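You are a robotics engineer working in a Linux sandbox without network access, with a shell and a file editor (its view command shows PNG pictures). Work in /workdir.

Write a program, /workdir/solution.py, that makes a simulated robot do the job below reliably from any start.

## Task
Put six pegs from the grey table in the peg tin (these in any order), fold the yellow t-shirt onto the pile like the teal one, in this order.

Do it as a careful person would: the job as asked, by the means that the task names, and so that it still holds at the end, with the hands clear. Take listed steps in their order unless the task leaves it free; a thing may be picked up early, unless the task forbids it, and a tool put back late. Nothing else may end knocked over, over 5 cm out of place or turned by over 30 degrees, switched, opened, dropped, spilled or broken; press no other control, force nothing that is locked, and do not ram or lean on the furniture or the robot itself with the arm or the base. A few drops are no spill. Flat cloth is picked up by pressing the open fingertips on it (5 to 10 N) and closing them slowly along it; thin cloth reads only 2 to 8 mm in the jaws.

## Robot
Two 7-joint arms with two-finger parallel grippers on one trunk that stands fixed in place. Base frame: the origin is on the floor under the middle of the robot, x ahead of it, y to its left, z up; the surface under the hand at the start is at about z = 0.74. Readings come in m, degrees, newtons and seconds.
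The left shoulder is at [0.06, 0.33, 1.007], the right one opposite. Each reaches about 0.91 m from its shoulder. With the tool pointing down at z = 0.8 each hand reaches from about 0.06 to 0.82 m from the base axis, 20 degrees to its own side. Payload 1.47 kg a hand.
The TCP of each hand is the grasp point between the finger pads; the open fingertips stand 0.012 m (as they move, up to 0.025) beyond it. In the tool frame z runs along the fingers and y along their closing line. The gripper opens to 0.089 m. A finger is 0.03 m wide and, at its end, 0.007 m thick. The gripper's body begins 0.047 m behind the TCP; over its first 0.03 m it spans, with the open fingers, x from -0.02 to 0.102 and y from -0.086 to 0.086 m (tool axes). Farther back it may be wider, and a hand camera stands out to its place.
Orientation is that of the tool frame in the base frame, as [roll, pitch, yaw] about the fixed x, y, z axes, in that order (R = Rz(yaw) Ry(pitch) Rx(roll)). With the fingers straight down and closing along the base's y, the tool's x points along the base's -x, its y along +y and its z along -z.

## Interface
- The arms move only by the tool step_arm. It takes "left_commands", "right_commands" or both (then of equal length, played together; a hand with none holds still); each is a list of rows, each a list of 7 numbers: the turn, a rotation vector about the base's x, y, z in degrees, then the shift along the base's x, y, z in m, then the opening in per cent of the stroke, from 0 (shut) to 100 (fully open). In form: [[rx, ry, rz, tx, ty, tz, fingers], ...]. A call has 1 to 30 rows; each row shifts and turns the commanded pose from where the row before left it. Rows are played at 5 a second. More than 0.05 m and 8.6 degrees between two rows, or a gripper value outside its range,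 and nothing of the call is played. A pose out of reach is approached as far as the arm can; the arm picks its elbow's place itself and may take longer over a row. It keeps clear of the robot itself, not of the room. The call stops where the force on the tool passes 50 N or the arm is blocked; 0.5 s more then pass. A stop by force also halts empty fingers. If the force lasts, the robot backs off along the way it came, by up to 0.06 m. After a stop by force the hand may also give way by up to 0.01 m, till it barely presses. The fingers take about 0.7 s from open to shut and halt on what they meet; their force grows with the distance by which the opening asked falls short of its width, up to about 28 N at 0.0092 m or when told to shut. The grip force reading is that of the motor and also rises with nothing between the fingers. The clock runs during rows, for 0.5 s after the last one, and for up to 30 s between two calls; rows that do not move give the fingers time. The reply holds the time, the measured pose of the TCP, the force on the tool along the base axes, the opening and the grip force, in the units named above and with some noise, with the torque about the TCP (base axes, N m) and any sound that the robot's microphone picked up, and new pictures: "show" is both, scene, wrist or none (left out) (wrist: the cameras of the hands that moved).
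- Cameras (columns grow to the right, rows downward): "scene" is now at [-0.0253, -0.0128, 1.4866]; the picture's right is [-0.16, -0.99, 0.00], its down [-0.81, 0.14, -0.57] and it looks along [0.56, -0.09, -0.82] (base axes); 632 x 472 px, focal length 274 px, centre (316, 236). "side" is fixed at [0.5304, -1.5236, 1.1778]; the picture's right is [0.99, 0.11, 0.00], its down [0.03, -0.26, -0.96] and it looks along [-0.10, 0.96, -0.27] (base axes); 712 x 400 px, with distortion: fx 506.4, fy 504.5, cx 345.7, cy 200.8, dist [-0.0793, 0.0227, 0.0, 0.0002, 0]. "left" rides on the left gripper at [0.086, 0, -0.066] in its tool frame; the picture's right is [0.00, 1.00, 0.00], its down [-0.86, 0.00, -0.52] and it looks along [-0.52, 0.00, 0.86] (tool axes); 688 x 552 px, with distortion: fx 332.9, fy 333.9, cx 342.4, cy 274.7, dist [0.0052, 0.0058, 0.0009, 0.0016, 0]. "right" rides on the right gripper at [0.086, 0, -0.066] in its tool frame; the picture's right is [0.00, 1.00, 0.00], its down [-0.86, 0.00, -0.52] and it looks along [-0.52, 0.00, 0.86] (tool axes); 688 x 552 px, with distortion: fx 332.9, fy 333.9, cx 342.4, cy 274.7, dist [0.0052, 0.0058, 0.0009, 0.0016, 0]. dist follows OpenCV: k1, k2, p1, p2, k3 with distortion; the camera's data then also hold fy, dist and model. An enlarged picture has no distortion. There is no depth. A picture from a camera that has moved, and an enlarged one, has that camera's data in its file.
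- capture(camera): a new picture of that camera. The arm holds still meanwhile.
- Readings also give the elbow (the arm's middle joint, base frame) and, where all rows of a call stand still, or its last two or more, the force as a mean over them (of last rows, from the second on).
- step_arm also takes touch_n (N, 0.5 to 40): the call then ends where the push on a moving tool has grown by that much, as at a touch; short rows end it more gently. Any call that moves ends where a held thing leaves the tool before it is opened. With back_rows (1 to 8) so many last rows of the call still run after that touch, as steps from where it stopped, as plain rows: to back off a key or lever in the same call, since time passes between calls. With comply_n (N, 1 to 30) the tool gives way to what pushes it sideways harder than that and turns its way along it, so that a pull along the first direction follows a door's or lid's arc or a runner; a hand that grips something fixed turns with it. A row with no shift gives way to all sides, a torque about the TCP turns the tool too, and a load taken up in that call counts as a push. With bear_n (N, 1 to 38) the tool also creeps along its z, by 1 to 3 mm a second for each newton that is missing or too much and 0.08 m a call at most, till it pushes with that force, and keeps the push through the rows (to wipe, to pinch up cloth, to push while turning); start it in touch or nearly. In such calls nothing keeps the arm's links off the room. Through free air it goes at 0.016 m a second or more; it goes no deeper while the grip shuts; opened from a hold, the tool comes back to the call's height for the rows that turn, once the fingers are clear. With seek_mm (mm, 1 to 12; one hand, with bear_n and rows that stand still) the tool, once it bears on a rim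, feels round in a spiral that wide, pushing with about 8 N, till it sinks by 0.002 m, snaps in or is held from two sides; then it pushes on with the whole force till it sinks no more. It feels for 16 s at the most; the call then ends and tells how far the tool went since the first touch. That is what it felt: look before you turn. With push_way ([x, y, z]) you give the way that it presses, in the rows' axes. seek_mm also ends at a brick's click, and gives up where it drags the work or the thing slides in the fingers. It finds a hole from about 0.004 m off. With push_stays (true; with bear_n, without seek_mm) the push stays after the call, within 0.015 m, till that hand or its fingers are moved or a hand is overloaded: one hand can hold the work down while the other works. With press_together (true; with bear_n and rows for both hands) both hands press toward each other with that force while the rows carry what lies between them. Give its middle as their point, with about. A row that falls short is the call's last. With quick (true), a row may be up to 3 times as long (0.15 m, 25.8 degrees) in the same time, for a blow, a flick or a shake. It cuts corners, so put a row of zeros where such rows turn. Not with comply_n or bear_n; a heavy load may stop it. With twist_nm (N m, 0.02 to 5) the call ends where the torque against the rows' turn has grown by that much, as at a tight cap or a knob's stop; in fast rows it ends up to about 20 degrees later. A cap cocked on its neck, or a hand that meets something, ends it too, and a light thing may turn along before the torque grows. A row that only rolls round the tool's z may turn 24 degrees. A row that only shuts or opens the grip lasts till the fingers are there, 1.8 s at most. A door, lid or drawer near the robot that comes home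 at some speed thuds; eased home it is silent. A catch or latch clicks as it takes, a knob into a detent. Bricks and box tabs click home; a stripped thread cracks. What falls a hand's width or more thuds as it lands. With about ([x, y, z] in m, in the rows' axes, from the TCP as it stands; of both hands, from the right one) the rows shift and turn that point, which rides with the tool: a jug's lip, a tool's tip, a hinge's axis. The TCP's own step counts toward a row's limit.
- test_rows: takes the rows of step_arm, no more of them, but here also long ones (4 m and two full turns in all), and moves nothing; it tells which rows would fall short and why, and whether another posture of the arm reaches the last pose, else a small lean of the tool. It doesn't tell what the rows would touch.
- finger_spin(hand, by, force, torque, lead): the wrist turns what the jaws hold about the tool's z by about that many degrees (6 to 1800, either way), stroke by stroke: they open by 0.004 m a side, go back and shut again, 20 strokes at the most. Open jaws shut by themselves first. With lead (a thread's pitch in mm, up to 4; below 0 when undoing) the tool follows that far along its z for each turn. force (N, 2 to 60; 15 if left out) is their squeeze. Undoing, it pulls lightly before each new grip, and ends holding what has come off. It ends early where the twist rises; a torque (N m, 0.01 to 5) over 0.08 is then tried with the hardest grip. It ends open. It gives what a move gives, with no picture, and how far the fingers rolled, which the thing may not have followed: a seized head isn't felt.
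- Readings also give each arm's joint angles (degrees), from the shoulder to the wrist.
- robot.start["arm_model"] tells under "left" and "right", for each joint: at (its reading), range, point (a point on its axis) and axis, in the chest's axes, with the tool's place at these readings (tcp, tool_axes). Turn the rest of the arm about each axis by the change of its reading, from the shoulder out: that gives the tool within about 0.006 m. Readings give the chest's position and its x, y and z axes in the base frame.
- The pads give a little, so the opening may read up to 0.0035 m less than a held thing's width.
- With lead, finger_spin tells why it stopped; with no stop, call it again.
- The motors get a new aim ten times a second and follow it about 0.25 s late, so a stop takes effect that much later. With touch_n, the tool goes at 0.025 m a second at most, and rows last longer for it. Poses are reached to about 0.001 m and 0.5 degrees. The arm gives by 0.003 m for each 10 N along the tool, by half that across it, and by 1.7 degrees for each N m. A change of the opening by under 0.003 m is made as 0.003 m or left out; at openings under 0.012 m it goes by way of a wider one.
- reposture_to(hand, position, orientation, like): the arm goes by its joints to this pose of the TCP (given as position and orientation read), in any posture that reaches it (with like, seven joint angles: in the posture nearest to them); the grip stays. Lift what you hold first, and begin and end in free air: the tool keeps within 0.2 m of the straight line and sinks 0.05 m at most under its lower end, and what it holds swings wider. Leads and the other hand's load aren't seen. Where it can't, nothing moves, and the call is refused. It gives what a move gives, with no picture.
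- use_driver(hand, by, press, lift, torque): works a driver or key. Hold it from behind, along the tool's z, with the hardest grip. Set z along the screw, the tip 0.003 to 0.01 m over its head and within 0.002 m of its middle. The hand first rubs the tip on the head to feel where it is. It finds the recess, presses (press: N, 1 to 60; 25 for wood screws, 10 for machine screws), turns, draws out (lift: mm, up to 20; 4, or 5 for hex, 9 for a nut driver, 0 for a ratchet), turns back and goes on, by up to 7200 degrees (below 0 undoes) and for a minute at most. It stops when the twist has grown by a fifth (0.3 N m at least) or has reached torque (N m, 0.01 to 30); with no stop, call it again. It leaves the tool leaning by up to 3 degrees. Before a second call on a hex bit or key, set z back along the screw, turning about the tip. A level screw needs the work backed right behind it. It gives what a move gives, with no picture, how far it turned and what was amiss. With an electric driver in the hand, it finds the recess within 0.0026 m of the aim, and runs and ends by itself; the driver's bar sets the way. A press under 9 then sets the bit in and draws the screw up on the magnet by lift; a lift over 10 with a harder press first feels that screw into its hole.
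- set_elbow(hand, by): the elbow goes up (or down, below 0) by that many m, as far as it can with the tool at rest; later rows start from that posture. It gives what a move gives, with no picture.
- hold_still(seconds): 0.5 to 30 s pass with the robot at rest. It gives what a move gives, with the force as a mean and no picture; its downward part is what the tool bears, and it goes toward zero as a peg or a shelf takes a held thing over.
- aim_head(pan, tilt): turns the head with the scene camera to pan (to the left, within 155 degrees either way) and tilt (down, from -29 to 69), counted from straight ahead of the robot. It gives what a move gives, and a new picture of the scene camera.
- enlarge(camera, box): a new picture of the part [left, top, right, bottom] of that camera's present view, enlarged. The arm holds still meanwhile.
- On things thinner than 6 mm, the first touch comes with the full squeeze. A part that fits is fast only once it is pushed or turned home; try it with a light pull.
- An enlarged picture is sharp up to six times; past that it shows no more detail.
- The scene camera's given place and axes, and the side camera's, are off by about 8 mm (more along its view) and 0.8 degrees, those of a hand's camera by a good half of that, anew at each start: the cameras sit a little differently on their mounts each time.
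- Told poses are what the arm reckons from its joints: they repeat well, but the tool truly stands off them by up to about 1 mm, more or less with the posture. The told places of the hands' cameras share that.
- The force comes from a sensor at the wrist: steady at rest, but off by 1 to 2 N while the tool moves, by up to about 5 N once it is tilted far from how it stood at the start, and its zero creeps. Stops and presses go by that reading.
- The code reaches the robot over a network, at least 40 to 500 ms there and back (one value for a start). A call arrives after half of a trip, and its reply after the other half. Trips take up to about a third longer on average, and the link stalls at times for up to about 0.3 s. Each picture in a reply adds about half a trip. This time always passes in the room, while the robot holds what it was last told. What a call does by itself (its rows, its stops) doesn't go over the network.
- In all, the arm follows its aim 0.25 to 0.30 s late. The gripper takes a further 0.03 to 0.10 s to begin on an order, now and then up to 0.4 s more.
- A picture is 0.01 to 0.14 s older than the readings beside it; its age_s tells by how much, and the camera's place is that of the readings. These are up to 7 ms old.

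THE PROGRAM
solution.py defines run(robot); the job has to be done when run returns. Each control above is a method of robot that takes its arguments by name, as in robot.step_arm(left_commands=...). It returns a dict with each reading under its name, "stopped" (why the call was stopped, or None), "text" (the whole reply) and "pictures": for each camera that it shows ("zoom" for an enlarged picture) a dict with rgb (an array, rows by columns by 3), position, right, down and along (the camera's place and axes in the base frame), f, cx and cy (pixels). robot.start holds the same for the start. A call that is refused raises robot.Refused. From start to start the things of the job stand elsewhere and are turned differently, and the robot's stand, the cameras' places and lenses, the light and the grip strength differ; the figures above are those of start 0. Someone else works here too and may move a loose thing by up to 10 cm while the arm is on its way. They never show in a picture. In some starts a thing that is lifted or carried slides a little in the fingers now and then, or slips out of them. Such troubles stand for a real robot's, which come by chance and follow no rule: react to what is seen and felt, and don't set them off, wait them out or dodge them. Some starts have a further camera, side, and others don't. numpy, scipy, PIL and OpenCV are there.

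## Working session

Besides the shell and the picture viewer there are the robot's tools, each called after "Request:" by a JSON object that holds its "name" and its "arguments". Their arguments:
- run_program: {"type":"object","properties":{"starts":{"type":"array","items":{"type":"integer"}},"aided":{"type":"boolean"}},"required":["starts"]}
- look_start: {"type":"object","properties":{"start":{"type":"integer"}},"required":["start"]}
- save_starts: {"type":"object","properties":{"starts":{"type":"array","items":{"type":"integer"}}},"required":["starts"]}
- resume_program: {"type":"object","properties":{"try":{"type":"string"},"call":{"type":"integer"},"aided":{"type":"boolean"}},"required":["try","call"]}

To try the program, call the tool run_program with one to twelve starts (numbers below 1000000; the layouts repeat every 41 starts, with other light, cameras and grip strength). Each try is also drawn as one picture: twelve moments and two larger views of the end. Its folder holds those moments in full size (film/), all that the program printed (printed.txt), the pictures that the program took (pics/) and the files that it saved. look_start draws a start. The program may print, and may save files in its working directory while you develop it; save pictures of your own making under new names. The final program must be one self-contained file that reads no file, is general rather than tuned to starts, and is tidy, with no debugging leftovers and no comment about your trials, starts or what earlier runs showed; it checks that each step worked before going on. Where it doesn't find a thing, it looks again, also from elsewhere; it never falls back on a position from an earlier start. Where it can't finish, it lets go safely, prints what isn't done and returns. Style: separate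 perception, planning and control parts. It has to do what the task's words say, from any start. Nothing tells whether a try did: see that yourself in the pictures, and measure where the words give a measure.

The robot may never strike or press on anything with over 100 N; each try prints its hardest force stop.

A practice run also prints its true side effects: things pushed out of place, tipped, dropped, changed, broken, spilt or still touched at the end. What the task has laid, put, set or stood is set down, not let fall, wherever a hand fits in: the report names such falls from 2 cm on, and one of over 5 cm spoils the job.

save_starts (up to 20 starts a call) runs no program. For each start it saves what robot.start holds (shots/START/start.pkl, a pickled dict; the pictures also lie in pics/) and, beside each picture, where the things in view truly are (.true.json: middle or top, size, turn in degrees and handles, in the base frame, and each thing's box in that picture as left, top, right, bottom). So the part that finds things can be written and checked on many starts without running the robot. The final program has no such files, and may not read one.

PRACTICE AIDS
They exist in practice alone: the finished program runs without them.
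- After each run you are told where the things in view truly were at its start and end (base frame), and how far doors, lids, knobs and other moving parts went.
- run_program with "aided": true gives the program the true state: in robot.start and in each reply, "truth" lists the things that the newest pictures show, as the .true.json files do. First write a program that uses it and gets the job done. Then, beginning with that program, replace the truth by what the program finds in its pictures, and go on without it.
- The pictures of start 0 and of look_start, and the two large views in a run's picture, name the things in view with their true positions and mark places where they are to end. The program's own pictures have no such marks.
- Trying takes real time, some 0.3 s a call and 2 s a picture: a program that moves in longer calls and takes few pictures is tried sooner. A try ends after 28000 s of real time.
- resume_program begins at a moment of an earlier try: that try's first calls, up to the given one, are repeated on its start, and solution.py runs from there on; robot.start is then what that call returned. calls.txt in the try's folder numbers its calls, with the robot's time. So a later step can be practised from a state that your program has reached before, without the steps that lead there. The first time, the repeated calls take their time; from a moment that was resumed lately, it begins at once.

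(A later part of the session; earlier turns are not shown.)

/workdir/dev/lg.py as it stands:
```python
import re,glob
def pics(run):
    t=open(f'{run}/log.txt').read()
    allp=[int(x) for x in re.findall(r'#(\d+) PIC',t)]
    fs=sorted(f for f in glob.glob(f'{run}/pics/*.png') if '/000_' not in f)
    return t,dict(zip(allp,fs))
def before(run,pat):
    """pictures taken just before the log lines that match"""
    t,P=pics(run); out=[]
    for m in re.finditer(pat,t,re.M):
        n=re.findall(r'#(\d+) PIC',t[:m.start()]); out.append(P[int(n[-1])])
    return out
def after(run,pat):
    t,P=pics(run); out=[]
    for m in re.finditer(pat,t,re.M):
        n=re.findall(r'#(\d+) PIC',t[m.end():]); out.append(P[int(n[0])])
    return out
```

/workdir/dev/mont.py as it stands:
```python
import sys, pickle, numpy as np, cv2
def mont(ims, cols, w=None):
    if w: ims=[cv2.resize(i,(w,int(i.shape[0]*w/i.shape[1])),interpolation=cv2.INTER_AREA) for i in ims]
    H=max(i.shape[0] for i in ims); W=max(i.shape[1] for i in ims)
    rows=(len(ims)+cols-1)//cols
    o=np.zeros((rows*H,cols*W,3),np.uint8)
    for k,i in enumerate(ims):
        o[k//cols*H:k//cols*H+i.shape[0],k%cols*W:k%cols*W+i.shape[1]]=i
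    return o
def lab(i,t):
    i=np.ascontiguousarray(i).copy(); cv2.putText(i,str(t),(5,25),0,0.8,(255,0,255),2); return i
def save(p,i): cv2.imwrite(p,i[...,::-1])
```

```bash
cd /workdir/dev; cat parts/3_ctrl.py
```

```text
# ------------------------------------------------------------------- control

class Arms:
    """Moves the hands through poses and keeps the robot's last reply."""

    def __init__(self, robot):
        self.robot, self.state = robot, robot.start
        self.asked = {hand: self.opening(hand) for hand in HANDS}

    def opening(self, hand):
        return self.state[f"{hand}_opening"]

    def pose(self, hand):
        rotation = Rotation.from_euler("xyz", self.state[f"{hand}_orientation"], degrees=True)
        tips = self.state[f"{hand}_position"] + rotation.apply(TIP * UP)
        twist = SIDE[hand] * self.state[f"{hand}_joint angles"][6]
        return Pose.of(tips, rotation, bearing(hand, tips[:2]) + twist)

    def rows(self, routes, speed, turn=8):
        """The rows that take each hand through its poses; the hands pass their n-th poses together."""
        last = {hand: self.pose(hand) for hand in routes}
        asked, rows = dict(self.asked), {hand: [] for hand in routes}
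        for goals, step in zip(zip(*routes.values()), cycle(np.atleast_1d(speed) / 5)):
            legs = [(hand, last[hand], goal) for hand, goal in zip(routes, goals)]
            count = max(int(max(norm(goal.tips - start.tips) / step, norm(goal.turns - start.turns) / turn) + 0.999)
                        for _, start, goal in legs) or 1
            for (hand, start, goal), row in product(legs, range(1, count + 1)):
                before, after = last[hand], start.toward(goal, row / count)
                asked[hand] = asked[hand] if goal.opening is None else goal.opening
                rows[hand].append([*(after.rotation * before.rotation.inv()).as_rotvec(degrees=True),
                                   *(after.drawn_back(TIP).tips - before.drawn_back(TIP).tips), asked[hand]])
                last[hand] = after
        return rows

    @staticmethod
    def commands(rows):
        """Rows whose last number is an opening in metres, as the robot takes them."""
        def command(row):
            return [*map(float, row[:6]), float(np.clip(100 * row[6] / STROKE, 0, 100))]

        return {f"{hand}_commands": list(map(command, own)) for hand, own in rows.items()}

    def play(self, rows, **guards):
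        """Play rows and tell whether they ran to their end."""
        for first in range(0, len(next(iter(rows.values()))), 30):
            part = {hand: own[first:first + 30] for hand, own in rows.items()}
            self.asked.update({hand: own[-1][6] for hand, own in part.items()})
            self.state = self.robot.step_arm(**self.commands(part), **guards)
            if self.state["stopped"]:
                return False
        return True

    def move(self, routes, speed=0.22):
        """Go through poses at a speed, or at one speed for each of them."""
        require(self.play(self.rows(routes, speed)), f"the arm was stopped ({self.state['stopped']})")

    def feel(self, routes, force):
        """Go slowly through poses, but stop at a touch."""
        self.play(self.rows(routes, 0.025), touch_n=force)

    def glide(self, hand, goal, height):
        """Go up, straight across and down to a pose."""
        ends = [above(hand, pose, height) for pose in (self.pose(hand), goal)]
        self.move({hand: [*ends, goal]})

    def travel(self, hand, goal, elbow_out=0):
        """Go to a pose by the joints, high over the table, to arrive with every joint far from its ends."""
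        start, end = (above(hand, pose, TRAVEL_HEIGHT) for pose in (self.pose(hand), goal))
        if not self.is_at(hand, start):
            self.move({hand: [start]})
        way = bearing(hand, end.xy)
        joints = [-SIDE[hand] * way - elbow_out, 20, elbow_out, 100, 0, 60, SIDE[hand] * wrap(end.yaw - way)]
        try:
            self.state = self.robot.reposture_to(
                hand=hand, position=end.drawn_back(TIP).tips.tolist(),
                orientation=end.rotation.as_euler("xyz", degrees=True).tolist(), like=list(map(float, joints)))
        except self.robot.Refused:
            self.move({hand: [end]})
        require(not self.state["stopped"], f"the arm was stopped ({self.state['stopped']})")
        if not self.is_at(hand, goal) or goal.opening not in (None, self.asked[hand]):
            self.move({hand: [goal]})

    def is_at(self, hand, goal):
        here = self.pose(hand)
        return norm(here.tips - goal.tips) < 0.008 and (here.rotation * goal.rotation.inv()).magnitude() < 0.07

    def can_follow(self, routes):
        return "fall short" not in self.robot.test_rows(**self.commands(self.rows(routes, 0.5, 30)))["text"]

    def rest(self, hands=HANDS):
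        """Take hands out of the way, the one that is farther out first."""
        for hand in sorted(hands, key=lambda hand: -self.pose(hand).xy[0]):
            if not self.is_at(hand, rest_pose(hand)):
                self.travel(hand, rest_pose(hand))

    def fingers(self, hand, opening):
        self.play({hand: [[0.0] * 6 + [opening]] * 2})

    def picture(self, hand):
        self.state = self.robot.hold_still(seconds=0.5)
        return self.robot.capture(camera=hand)["pictures"][hand]

    def pinch(self, poses, opening):
        """Press the open fingertips on cloth and shut them slowly along it."""
        for force in (8, 10, 10):
            self.move({hand: [within_reach(hand, pose.raised(0.03)).opened(opening), pose.raised(0.009), pose]
                       for hand, pose in poses.items()}, (0.2, 0.1, 0.05))
            require(all(self.is_at(hand, pose) for hand, pose in poses.items()), "the hands did not get to the shirt")
            shares = (1, 1, 0.75, 0.5, 0.25, 0, 0, 0)
            rows = [[0, 0, 0, 0.0002 * (-1) ** row, 0, 0, share * opening] for row, share in enumerate(shares)]
            self.play(dict.fromkeys(poses, rows), bear_n=force)
            poses = {hand: pose for hand, pose in poses.items() if not self.holds_cloth(hand)}
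            if not poses:
                return
        raise Trouble("the shirt could not be pinched")

    def holds_cloth(self, hand):
        return self.asked[hand] == 0 and self.opening(hand) > 0.0015

    def release_cloth(self, poses, away):
        """Open the fingers a little and draw them off the cloth."""
        self.move({hand: [pose.raised(0.001).opened(0.027), pose.raised(0.002), pose.raised(0.003),
                          within_reach(hand, replace(pose, xy=pose.xy + away, z=pose.z + 0.04))]
                   for hand, pose in poses.items()})

    def pat(self, poses):
        """Press cloth flat for a moment with the fingertips."""
        self.move({hand: [pose.raised(height).opened(0.02) for height in (0.042, 0.004, 0.004, 0.004, 0.042)]
                   for hand, pose in poses.items()}, 0.08)

    def let_go(self):
        """Set down whatever is held and take the hands out of the way."""
        holding = {hand: self.pose(hand) for hand in HANDS if self.asked[hand] == 0}
        if holding:
            low = {hand: [replace(pose, z=0.012 + corner_drop(norm(pose.lean)))] for hand, pose in holding.items()}
            self.feel(low, 4)
            self.release_cloth({hand: self.pose(hand) for hand in holding}, 0)
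        self.rest()
```

```bash
cd /workdir/dev; export OMP_NUM_THREADS=1; for d in ../runs/028_*; do echo -n $(cat $d/printed.txt | head -3); done; python3 ev.py 028 e 4; for s in 302 305 306 311 312 314 315 316 317 318 319 320; do echo $s $(grep '^find_packet' ../runs/028_start$s/log.txt | tail -1 | sed 's/.*->//') $(grep -c '^push' ../runs/028_start$s/log.txt) $(grep -c '^fold_side' ../runs/028_start$s/log.txt) $(grep '^overhang' ../runs/028_start$s/log.txt | sed 's/.*->//' | tr '\n' ' ') $(grep -c '^grasp.*False' ../runs/028_start$s/log.txt) $(grep -c 'REFUSED' ../runs/028_start$s/log.txt); done
```

```text
302 e over near,far,right,left [6, 0, 17, -1] corners [[-111, 76], [-108, -87], [82, -116], [95, 89]] neck [102, -11] top 0.818 blue [8, -8] -1
305 e over near,far,right,left [-2, 12, -1, 3] corners [[-107, -83], [107, -93], [106, 93], [-110, 81]] neck [117, 4] top 0.814 blue [9, -4] -1
306 e over near,far,right,left [3, 1, 9, -7] corners [[-105, -89], [100, -100], [93, 88], [-111, 81]] neck [105, -9] top 0.815 blue [5, 0] -1
311 e over near,far,right,left [-7, 12, 4, 3] corners [[-107, 80], [-104, -78], [102, -102], [108, 92]] neck [118, 4] top 0.813 blue [12, 3] -1
312 e over near,far,right,left [-1, 10, 3, 8] corners [[-98, 88], [-97, -87], [110, -86], [96, 101]] neck [113, 3] top 0.814 blue [12, 6] 0
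314 e over near,far,right,left [-2, 8, 5, -5] corners [[-104, 76], [-109, -82], [106, -98], [99, 87]] neck [113, -12] top 0.817 blue [15, 1] -1
315 e over near,far,right,left [3, 7, -4, 7] corners [[-112, 83], [-106, -88], [106, -86], [100, 92]] neck [107, 3] top 0.819 blue [9, -2] -1
316 e over near,far,right,left [-1, 6, 1, -4] corners [[-108, -80], [107, -93], [104, 87], [-114, 77]] neck [111, -3] top 0.821 blue [8, -3] -1
317 e over near,far,right,left [2, 8, 4, 2] corners [[-108, 79], [-110, -82], [106, -95], [101, 94]] neck [112, -5] top 0.816 blue [8, 2] -1
318 e over near,far,right,left [8, -2, 2, -12] corners [[-110, 80], [-107, -85], [95, -96], [99, 77]] neck [102, -3] top 0.827 blue [8, 1] -2
319 e over near,far,right,left [-4, 3, 4, 4] corners [[-106, -81], [97, -96], [100, 94], [-106, 89]] neck [108, -6] top 0.82 blue [10, -6] -1
320 e over near,far,right,left [-1, 7, 9, -2] corners [[-99, 87], [-108, -79], [103, -107], [101, 92]] neck [113, -16] top 0.817 blue [12, 2] -1
302 B(0.685,-0.322 a26.1 0.233x0.201) 3 2 -0.0001852 -0.002634 0 0
305 B(0.530,-0.353 a-11.6 0.236x0.189) 2 2 -0.003458 -0.006068 1 0
306 B(0.546,-0.384 a-22.2 0.232x0.188) 3 2 -0.003835 -0.009971 1 0
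311 B(0.617,-0.345 a3.7 0.232x0.195) 2 2 -0.004629 -0.009405 0 0
312 B(0.642,-0.461 a7.6 0.235x0.197) 2 2 -0.002364 -0.004051 0 0
314 B(0.688,-0.472 a10.3 0.232x0.186) 2 2 -0.003923 -0.008514 0 0
315 B(0.558,-0.537 a27.0 0.234x0.188) 2 2 0.0009413 0.0059 0 0
316 B(0.608,-0.342 a-15.1 0.231x0.184) 3 2 -0.0009328 -0.008335 0 0
317 B(0.679,-0.483 a5.9 0.236x0.193) 4 2 -0.007318 -0.01498 0 0
318 B(0.584,-0.320 a26.7 0.232x0.176) 0 2 -0.007547 -0.0129 0 0
319 B(0.555,-0.383 a-10.8 0.225x0.194) 2 2 0.001195 0.01138 0 0
320 B(0.614,-0.341 a2.2 0.233x0.193) 2 2 -0.001908 -0.008953 0 0
```

View /workdir/dev/m0.png

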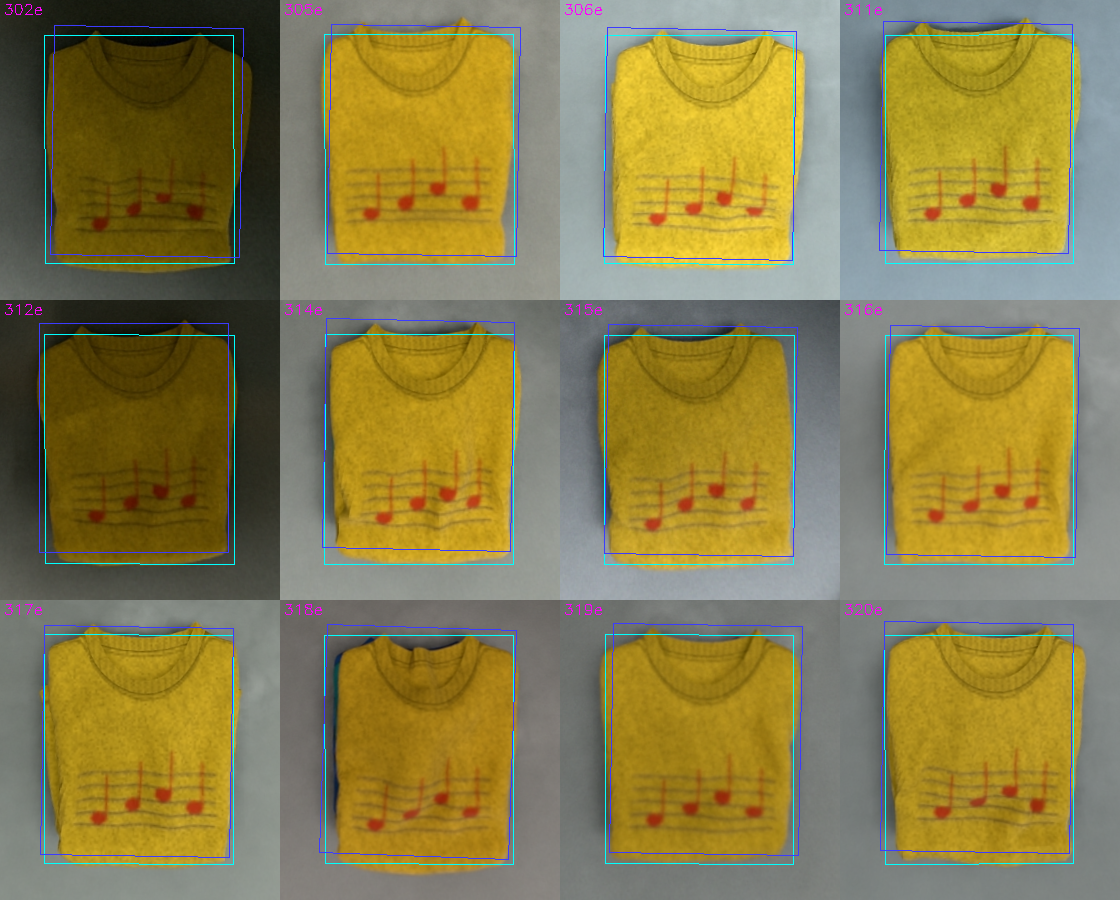

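```bash
cd /workdir/dev; grep -n "" parts/2_plan.py | sed -n '150,330p' | cut -d: -f2-
```

```text
def grasp_pose(hand, peg, slope, obstacles, floor=0.0):
    """The best grasp of a peg, askew if no square one is within reach and clear; (cost, pose) or None."""
    shifts = (0.0, 0.01, -0.01, 0.02, -0.02)
    options = [peg_pose(hand, peg, slope, obstacles, floor, shifts)]
    if not options[0] or options[0][0] > 5:
        askew = [peg_pose(hand, peg, slope, obstacles, floor, shifts, (0.04 + abs(skew) / 2000,), skew)
                 for skew in (25, -25, 45, -45)]
        options += [(cost + 3, pose) for cost, pose in filter(None, askew)]
    return min(filter(None, options), key=cost_of, default=None)


def slope_of(pose):
    return float(np.dot(pose.lean, unit(pose.yaw)))


def tin_pose(tin, number, slope):
    """The pose that lays the n-th peg in the tin, near its middle, since the fingers' links need room at the rim."""
    radial = bearing("left", tin.origin)
    inside = replace(tin, length=tin.length - 0.008, width=tin.width - 0.008)
    walls = [(inside.moved(*(way * inside.size)), TIN_HEIGHT) for way in np.array([(1, 0), (-1, 0), (0, 1), (0, -1)])]
    lane = (0.024, -0.024, 0.0, 0.012, -0.012, 0.0)[number % PEG_COUNT]
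    square, options = radial + wrap(tin.angle - radial, 90), []
    for angle, nearer, share in product((square, radial), (0.0, 0.01, 0.018), (1.0, 0.5, 0.0)):
        peg = Box(Frame(tin.origin, angle).at(-nearer, share * lane), angle, PEG_LENGTH, PEG_WIDTH)
        option = peg_pose("left", peg, slope, walls, 0.004, openings=(RELEASE_OPENING,))
        if option and inside.distance(peg.corners).max() < -0.003:
            options.append((option[0] + 40 * nearer + 1 - share, option[1]))
    require(options, "the tin is out of reach")
    return min(options, key=cost_of)[1]


def place_between_hands(shirt, slopes, obstacles):
    """A free place beside the shirt where the right hand can leave a peg for the left one."""
    options = []
    for u, v, side in product((0.07, 0.12, 0.17), (0.235, 0.28, 0.33), (1, -1)):
        xy = shirt.at(u, side * v)
        for angle in (bearing("left", xy), bearing("right", xy), shirt.angle):
            peg = Box(xy, angle, PEG_LENGTH, PEG_WIDTH)
            room = min(box.distance(peg.at(np.linspace(-0.05, 0.05, 5))).min() for box, _ in obstacles)
            ways = [peg_pose(hand, peg, slopes[hand]) for hand in HANDS]
            if room > 0.04 and all(ways):
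                costs = [cost + stretch(hand, pose.tips, pose.along) for hand, (cost, pose) in zip(HANDS, ways)]
                options.append((sum(costs), peg))
    require(options, "there is no free place that both hands reach")
    return min(options, key=cost_of)[1]


HEM_PINCH, WAIST_PINCH, SHOULDER_PINCH = 0.035, 0.205, 0.39  # from the hem
FOLD_LINES = {1: (0.091, -0.3), -1: (-0.0865, -0.9)}  # for each side: v at the hem and the line's turn
PINCH_SPAN = 0.12  # between the hands at the waist
WAIST_SKEW = 2.0  # of the line between them, against the collar's drift to the left as it is laid

# Paths of the pinched line in a side fold, as (outward shift, height). The shirt is peeled up inward till
# its side hangs free; as the line sinks and goes back out, the side is drawn in under the shirt.
PEEL_PATHS = {
    "hem": ((-0.025, 0.035), (-0.1, 0.1), (-0.105, 0.105), (-0.105, 0.105), (-0.082, 0.08)),
    "shoulder": ((-0.025, 0.035), (-0.1, 0.1), (-0.159, 0.165), (-0.123, 0.125), (-0.082, 0.08)),
}
SIDE_FOLD_SPEEDS = (0.22, 0.22, 0.22, 0.15, 0.15, 0.125, 0.125, 0.1)

# The path that doubles the strip, as (share of the way toward the collar, height). The two halves meet
# before they leave the table, so that the sides cannot spring open between them.
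LIFT_PATH = ((0.0, 0.045), (0.5, 0.12), (0.92, 0.13), (1.0, 0.18), (0.92, 0.302))

# The path on which the doubled shirt is laid, as (distance from the pile's near edge, height over the pile).
LAY_PATH = ((0.255, 0.262), (0.25, 0.217), (0.225, 0.189), (0.14, 0.167), (0.082, 0.112), (0.048, 0.044),
            (0.036, 0.019), (0.025, 0.014))
LAY_REACH = 0.845  # of the left hand, from its shoulder


def fold_line(shirt, side):
    return shirt.moved(0.0, *FOLD_LINES[side])


def side_fold_route(pinch, side, drag, end, way, lean):
    """The poses of the hand that pinches one end of a side fold's line."""
    laying = (0.3 * drag - 0.045, 0.042), (0.7 * drag - 0.022, 0.019), (drag - 0.01, 0.009)
    offset = unit(way) * 0.006 * np.sin(np.radians(2 * lean))
    return [Pose(pinch.at(0, side * shift) + offset, z + corner_drop(lean), way, unit(way) * lean)
            for shift, z in ((0.0, 0.003), *PEEL_PATHS[end], *laying)]


def side_fold_routes(hand, pinch, side, drag, end):
    """The routes within a hand's reach, as (cost, route), from the most upright one.

    The hand at the shoulder leans for reach, the one at the hem to make room for the other arm.
    """
    outward = bearing(hand, pinch.origin)
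    if end == "hem":
        outward = np.clip(outward, -55, 55)
    routes = []
    for lean, share in product(range(0, 46, 5), (0.0, 0.5, 1.0)):
        turn = share * (outward - pinch.angle)
        route = side_fold_route(pinch, side, drag, end, pinch.angle + turn, lean)
        if end == "shoulder" or share == (lean > 0):
            if all(reaches(hand, pose, MOST_STRETCH - 0.004) for pose in route):
                routes.append((lean + abs(turn) / 3, route))
    return routes


def side_folds(line, side, drag):
    """Ways of folding one side under along a line, as routes for both hands; later ones pinch short of the shoulder."""
    for short in (0.0, 0.012, 0.025, 0.04):
        options = []
        for far, near in (HANDS, HANDS[::-1]):
            far_routes = side_fold_routes(far, line.moved(SHOULDER_PINCH - short), side, drag, "shoulder")
            if far_routes:
                far_cost, far_route = min(far_routes, key=cost_of)
                options += [(cost + 2 * far_cost, {near: route, far: far_route})
                            for cost, route in side_fold_routes(near, line.moved(HEM_PINCH), side, drag, "hem")[::2]]
        yield from (routes for _, routes in sorted(options, key=cost_of))


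def lay_point(hand, pile, u):
    """Where a hand is when the doubled shirt hangs at a distance from the pile's near edge."""
    return pile.at(u - PILE_SIZE[0] / 2, SIDE[hand] * PINCH_SPAN / 2)


def half_fold(strip, pile, way, spread):
    """Routes that pinch the strip's waist, take it some way toward the collar, lift it double and lay it on the pile.

    The wrists lean apart by spread.
    """
    routes, waist = {}, strip.moved(WAIST_PINCH, turn=WAIST_SKEW)
    for hand in HANDS:
        last = lay_point(hand, pile, LAY_PATH[-1][0])
        excess = max(SIDE[hand] * (pile.angle - bearing(hand, last)) + 90 - MOST_TWIST, 0)
        yaw = waist.angle + SIDE[hand] * (90 - excess / 2)
        pinch = Pose(waist.at(0, SIDE[hand] * PINCH_SPAN / 2), 0.005, yaw, -unit(yaw) * spread)
        route = [replace(pinch, xy=pinch.xy + share * way * strip.ahead, z=z) for share, z in LIFT_PATH]
        yaw, lean = pile.angle + SIDE[hand] * (90 - excess), -SIDE[hand] * pile.left * spread
        route += [Pose(lay_point(hand, pile, u), PILE_HEIGHT + z, yaw, lean) for u, z in LAY_PATH]
        routes[hand] = [pinch] + [within_reach(hand, pose) for pose in route]
    return routes


def half_folds(strip, pile):
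    """Ways of doubling the strip onto the pile; the first goes as far toward the collar as is reached with ease."""
    def lean(way):
        return max(norm(route[len(LIFT_PATH)].lean) for route in half_fold(strip, pile, way, 8).values())

    longest = next((way for way in np.arange(0.24, 0.1, -0.02) if lean(way) < 43), 0.1)
    return [half_fold(strip, pile, way, spread) for way in (longest, longest - 0.06) for spread in (8, 13, 18)]


def lay_reach(pile, places):
    """How far the left hand has to reach to lay the shirt on the pile, were the pile at these places."""
    farthest = lay_point("left", pile, LAY_PATH[0][0]) - pile.origin
    return np.linalg.norm(places + farthest - SHOULDER["left"][:2], axis=-1)


PUSH_DEPTHS = {0: 0.108, 90: 0.089, 180: 0.118, -90: 0.089}  # from the pile's middle to the face behind each way
PUSH_RUN_UP = 0.028
LADEN_LEAN = 13


def pusher_tilt(facing, ahead, aside):
    return tilt(unit(facing + 90) * aside) * tilt(unit(facing) * ahead)


@dataclass(frozen=True)
class Push:
    """A straight push on a face of the pile with the edges of both fingers, leaning toward the face and along it."""
    hand: str
    contact: np.ndarray
    shift: np.ndarray
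    facing: float
    ahead: float
    aside: float
    opening: float

    def pose(self, share, gap=0.0):
        """The pose after a share of the push; the hand's camera trails where the wrist can turn that far."""
        ahead, aside = np.radians([self.ahead, self.aside])
        back = HALF_FINGER + gap + 0.018 * max(-np.tan(ahead), 0)
        xy = Frame(self.contact + share * self.shift, self.facing).at(-back, 0.012 * np.tan(aside))
        z = 0.0015 + corner_drop(self.ahead) + (self.opening / 2 + 0.007) * abs(np.sin(aside))
        z -= 0.011 * np.cos(ahead) * (self.opening / STROKE) ** 3  # wide open fingers are shorter
        trails = abs(wrap(self.facing - bearing(self.hand, self.contact))) > 50
```

```bash
cd /workdir/dev; export OMP_NUM_THREADS=1; python3 ev.py 028 sp 4 318 302; grep -n -A22 '^laying_place' ../runs/028_start318/log.txt | cut -c1-260
```

```text
318 p over near,far,right,left [8, -2, 2, -12] corners [[-110, 80], [-107, -85], [95, -96], [99, 77]] neck [102, -3] top 0.827 blue [8, 1] -2
302 p over near,far,right,left [6, -1, 11, 3] corners [[-112, 80], [-106, -83], [82, -112], [95, 94]] neck [102, -6] top 0.818 blue [8, -9] -2
258:laying_place [B(0.584,-0.314 a29.4 0.213x0.176),B(0.584,-0.314 a29.4 0.213x0.176)] -> B(0.584,-0.314 a29.4 0.213x0.176)
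259-  #211 t406 r1067 REPOSTURE right [-40, -30, -2, 132, -1, 78, -102] None
260-  #212 t410 r1073 REPOSTURE left [-30, -1, 43, 126, 11, 56, 84] None
261-  #213 t412 r1075  l3 P(0.491,0.195,0.056 y77 l-2,-8 o0.0476) F[-0.1,-0.4,0.2] q[-29,14,44,132,-2,38,92]
262-  #214 t418 r1083 REPOSTURE right [3, 28, 46, 98, -17, 58, 143] None
263-  #215 t419 r1085  r3 P(0.490,0.075,0.055 y-90 l-0,8 o0.0487) F[0.2,-0.1,0.4] q[6,37,40,103,-24,44,146]
264-   TEXT every row is in reach
265-  #217 t421 r1097  l4 P(0.491,0.196,0.005 y77 l-2,-7 o0.0476) F[-0.5,-0.3,2.1] q[-24,21,37,133,-10,31,98] r4 P(0.491,0.076,0.005 y-90 l0,8 o0.0487) F[-0.3,-0.3,1.4] q[9,41,36,104,-27,38,148]
266-  #218 t430 r1246 ['bear_n'] l8 P(0.492,0.196,0.006 y77 l-1,-7 o0.0081) F[-0.1,-0.1,7.9] q[-24,21,37,133,-10,30,97] r8 P(0.493,0.078,0.007 y-90 l1,8 o0.0072) F[0.8,0.9,7.4] q[10,41,35,104,-27,38,148]
267-  #219 t433 r1314  l13 P(0.709,0.189,0.295 y77 l5,-10 o0.0081) F[0.2,-0.2,-0.8] q[-8,39,33,54,-12,84,94] r13 P(0.710,0.067,0.294 y-90 l18,19 o0.0072) F[0.1,0.4,-1.0] q[10,45,39,54,-23,62,129]
268-  #220 t439 r1402  l24 P(0.677,-0.194,0.306 y94 l26,-25 o0.0075) F[0.7,-0.5,-0.9] q[25,46,29,52,-24,50,143] r24 P(0.736,-0.297,0.307 y-61 l10,8 o0.0072) F[-0.1,0.3,0.5] q[-21,40,41,54,-19,81,71]
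269-  #221 t443 r1495  l15 P(0.477,-0.306,0.057 y93 l7,-12 o0.0075) F[0.7,0.0,2.4] q[44,61,25,55,-25,54,160] r15 P(0.535,-0.411,0.056 y-60 l-4,7 o0.0072) F[0.3,0.7,1.3] q[-54,25,44,118,-14,50,58]
270-  #222 t445 r1534  l4 P(0.460,-0.316,0.094 y93 l7,-12 o0.0264) F[0.2,-0.1,0.3] q[46,59,25,53,-24,58,161] r4 P(0.518,-0.420,0.096 y-60 l-4,7 o0.0273) F[0.0,-0.4,0.4] q[-58,17,47,120,-8,54,53]
271-  #223 t449 r1574  l10 P(0.475,-0.307,0.099 y93 l7,-12 o0.0197) F[-0.1,0.2,0.2] q[45,58,24,52,-23,59,159] r10 P(0.535,-0.411,0.098 y-60 l-4,7 o0.02) F[-0.2,-0.2,0.3] q[-56,19,47,117,-10,55,56]
272-  #224 t450 r1576  l2 P(0.476,-0.307,0.160 y93 l8,-14 o0.0197) F[0.2,0.3,0.7] q[44,54,27,52,-24,62,159] r2 P(0.535,-0.410,0.160 y-60 l-4,7 o0.02) F[-0.1,-0.2,0.3] q[-58,13,49,113,-4,64,53]
273-  #225 t456 r1585 REPOSTURE left [-40, -30, -2, 132, -1, 78, -101] None
274-fold_onto [B(0.584,-0.314 a29.4 0.213x0.176),F(0.286,0.142 a-1.9)] -> None
275-  #226 t459 r1589 REPOSTURE right [-4, 2, 9, 100, -1, 68, -23] None
276-  #227 t460 r1591  r1 P(0.592,-0.282,0.307 y29 l10,0 o0.0887) F[-0.5,-0.5,0.5] q[-4,1,9,101,-1,67,-24]
277-  #229 PIC capture {'camera': 'right'} peg tin [0.63, 0.54, 0.744] -133.0; llow t-shirt [0.571, -0.324, 0.797] ; teal t-shirt [0.585, -0.313, 0.771] -61.0; blue t-shirt [0.591, -0.308, 0.75] -63.0; peg tin [0.63, 0.54, 0.765] -133.0
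278-   SHIRT {"name": "yellow t-shirt", "centre": [0.571, -0.324, 0.797], "corners": [[0.45, -0.296, 0.797], [0.533, -0.439, 0.798], [0.715, -0.351, 0.784], [0.634, -0.198, 0.789]], "top_z": 0.827, "own_corners": [[0.624, -0.266, 0.785], [0.67, -0.321, 0.785],
279-find_packet [B(0.584,-0.314 a29.4 0.500x0.500)] -> B(0.584,-0.320 a26.7 0.232x0.176)
280-lies_neatly [B(0.584,-0.320 a26.7 0.232x0.176),B(0.584,-0.314 a29.4 0.213x0.176)] -> True
```

View /workdir/dev/m0.png

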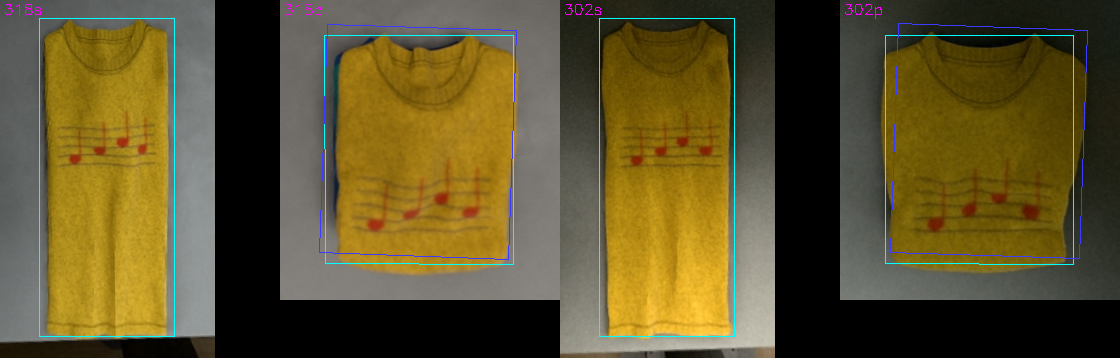

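```bash
cd /workdir/dev; ls ../runs/028_start318/pics | tail -4; python3 - <<'E'
import cv2,glob,numpy as np
f=sorted(glob.glob('/workdir/runs/028_start318/pics/*_right.png'))[-1]
a=cv2.imread(f)
b=cv2.imread('/workdir/runs/028_start318/film/'+sorted(__import__('os').listdir('/workdir/runs/028_start318/film'))[-1])
print(a.shape,b.shape)
a=a[60:420,150:540]
h,w=b.shape[:2]
b=cv2.resize(b[int(h*.35):int(h*.7),int(w*.5):int(w*.85)],(480,360),interpolation=cv2.INTER_CUBIC)
cv2.imwrite('m0.png',np.hstack([a,b]))
E
grep SHIRT ../runs/028_start318/log.txt | tail -1
```

```text
249_right.json
249_right.png
270_right.json
270_right.png
(552, 688, 3) (400, 640, 3)
   SHIRT {"name": "yellow t-shirt", "centre": [0.571, -0.324, 0.797], "corners": [[0.45, -0.296, 0.797], [0.533, -0.439, 0.798], [0.715, -0.351, 0.784], [0.634, -0.198, 0.789]], "top_z": 0.827, "own_corners": [[0.624, -0.266, 0.785], [0.67, -0.321, 0.785], [0.626, -0.302, 0.797], [0.615, -0.296, 0.798]], "lies_open": 0.28, "neck": [0.676, -0.266, 0.79]}
```

View /workdir/dev/m0.png

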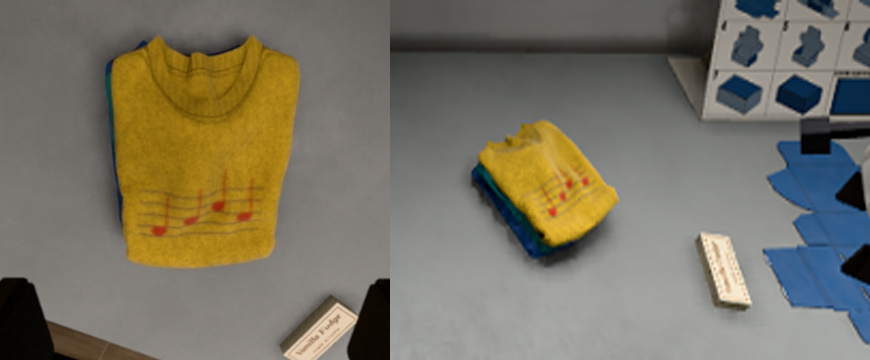

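```bash
cd /workdir/runs; for r in 027_start297 028_start305 028_start306; do echo == $r; grep -B9 -A4 '^grasp.*False' $r/log.txt | cut -c1-210 | sed 's/ q\[.*//'; done; grep -h TEXT 02[278]_*/log.txt | sed 's/[0-9.-]\+/N/g' | cut -c1-150 | sort | uniq -c | sort -rn | head -20
```

```text
== 027_start297
  #133 t210 r390 REPOSTURE right [-39, -6, 2, 131, 1, 55, -84] None
  #134 t212 r391  r2 P(0.399,-0.585,0.113 y47 l-0,-0 o0.0365) F[0.4,0.0,0.3]
  #136 PIC capture {'camera': 'right'} 
find_pegs [B(0.399,-0.584 a0.0 0.400x0.400)] -> [B(0.394,-0.583 a46.7 0.098x0.015)]
  #137 t214 r397  r3 P(0.394,-0.584,0.020 y47 l-0,-0 o0.0365) F[0.3,0.1,0.4]
  #138 t216 r399 ['touch_n'] r4 P(0.394,-0.583,0.015 y46 l0,-0 o0.0365) F[0.2,0.2,0.5]
   TEXT stopped in row 3 (right hand): the force on the tool changed by as much as was asked; the commanded pose now lies on the row's line, as far along as the tool got
  #139 t217 r400  r2 P(0.394,-0.583,0.015 y47 l0,-0 o0.0365) F[0.3,0.1,0.2]
  #140 t218 r402  r2 P(0.394,-0.583,0.062 y47 l0,-0 o0.0365) F[0.1,0.2,-0.1]
grasp [right,P(0.394,-0.583,0.003 y47 l0,0 o0.036)] -> False
  #141 t220 r403  r3 P(0.394,-0.583,0.160 y47 l0,-0 o0.0365) F[0.1,0.0,-0.2]
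  #142 t220 r405 REPOSTURE right [-37, -7, 0, 132, 0, 55, -84] None
  #143 t222 r406  r2 P(0.394,-0.583,0.113 y47 l0,0 o0.0365) F[0.2,0.3,0.4]
  #145 PIC capture {'camera': 'right'} 
== 028_start305
  #55 t85 r135 REPOSTURE left [-9, 6, 2, 118, 2, 51, -18] None
  #56 t86 r137  l2 P(0.564,0.393,0.113 y-9 l5,-1 o0.0364) F[0.2,-0.2,0.5]
  #58 PIC capture {'camera': 'left'} peg tin [0.767, 0.456, 0.744] 117.0; llow t-shirt [0.476, 0.045, 0.742] ; peg tin [0.767, 0.456, 0.765] 117.0; fudge box [0.385, -0.66, 0.75] -8.0; teal t-shirt [0.537, -0.3
find_pegs [B(0.572,0.391 a0.0 0.400x0.400)] -> [B(0.568,0.392 a168.8 0.098x0.015),B(0.554,0.540 a-164.0 0.098x0.015)]
  #59 t89 r142  l3 P(0.569,0.392,0.021 y-11 l5,-1 o0.0364) F[-0.3,-0.2,0.0]
  #60 t90 r144 ['touch_n'] l4 P(0.569,0.392,0.004 y-11 l5,-1 o0.0364) F[0.2,0.0,0.2]
  #61 t92 r146  l2 P(0.569,0.392,0.004 y-12 l5,-1 o0.0) F[-0.3,0.0,0.1]
  #62 t93 r147  l2 P(0.569,0.392,0.004 y-12 l5,-1 o0.036) F[-0.2,0.2,0.0]
  #63 t94 r149  l2 P(0.569,0.392,0.065 y-11 l5,-1 o0.036) F[-0.2,0.1,0.4]
grasp [left,P(0.569,0.392,0.004 y-11 l5,-1 o0.036)] -> False
  #64 t96 r151  l3 P(0.569,0.392,0.160 y-11 l5,-1 o0.036) F[-0.4,0.2,0.3]
  #65 t97 r153 REPOSTURE left [-9, 5, 1, 119, 2, 51, -20] None
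  #66 t98 r154  l2 P(0.560,0.394,0.114 y-11 l5,-1 o0.036) F[0.0,0.0,0.8]
  #68 PIC capture {'camera': 'left'} peg tin [0.767, 0.456, 0.744] 117.0; llow t-shirt [0.476, 0.045, 0.742] ; peg tin [0.767, 0.456, 0.765] 117.0; fudge box [0.385, -0.66, 0.75] -8.0; teal t-shirt [0.537, -0.3
== 028_start306
  #55 t96 r151 REPOSTURE left [-30, -18, -2, 144, 0, 49, -7] None
  #56 t97 r153  l2 P(0.382,0.533,0.113 y26 l4,2 o0.0363) F[0.1,-0.3,0.1]
  #58 PIC capture {'camera': 'left'} peg tin [0.761, 0.483, 0.744] -40.0; llow t-shirt [0.476, 0.045, 0.742] ; fudge box [0.385, -0.66, 0.75] -8.0; peg tin [0.761, 0.483, 0.765] -40.0; teal t-shirt [0.547, -0.3
find_pegs [B(0.390,0.537 a0.0 0.400x0.400)] -> [B(0.387,0.539 a-153.8 0.098x0.015)]
  #59 t100 r159  l3 P(0.389,0.541,0.021 y26 l4,2 o0.0363) F[0.1,-0.5,-0.1]
  #60 t102 r161 ['touch_n'] l4 P(0.388,0.539,0.004 y26 l5,2 o0.0363) F[0.2,-0.2,0.4]
  #61 t104 r164  l2 P(0.388,0.539,0.004 y26 l5,2 o0.0) F[0.1,-0.3,0.2]
  #62 t106 r166  l2 P(0.388,0.539,0.004 y26 l5,2 o0.036) F[0.1,-0.3,0.3]
  #63 t107 r168  l2 P(0.388,0.540,0.063 y26 l5,2 o0.036) F[0.2,-0.1,-0.2]
grasp [left,P(0.388,0.540,0.004 y26 l4,2 o0.036)] -> False
  #64 t109 r170  l3 P(0.388,0.540,0.160 y26 l5,2 o0.036) F[0.1,-0.1,0.0]
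  #65 t110 r171 REPOSTURE left [-32, -18, -1, 144, 0, 49, -7] None
  #66 t111 r174  l2 P(0.380,0.535,0.113 y26 l5,2 o0.036) F[0.3,0.1,0.4]
  #68 PIC capture {'camera': 'left'} peg tin [0.761, 0.483, 0.744] -40.0; llow t-shirt [0.476, 0.045, 0.742] ; fudge box [0.385, -0.66, 0.75] -8.0; teal t-shirt [0.547, -0.381, 0.771] -105.0; peg tin [0.761, 0.
    195    TEXT stopped in row N (left hand): the force on the tool changed by as much as was asked; the commanded pose now lies on the row's line, as far alo
    106    TEXT every row is in reach
     45    TEXT stopped in row N (right hand): the force on the tool changed by as much as was asked; the commanded pose now lies on the row's line, as far al
      1    TEXT right hand out of reach, approached as far as the arm can: row N (row N: the arm is stretched; short by N m and N degrees)
```

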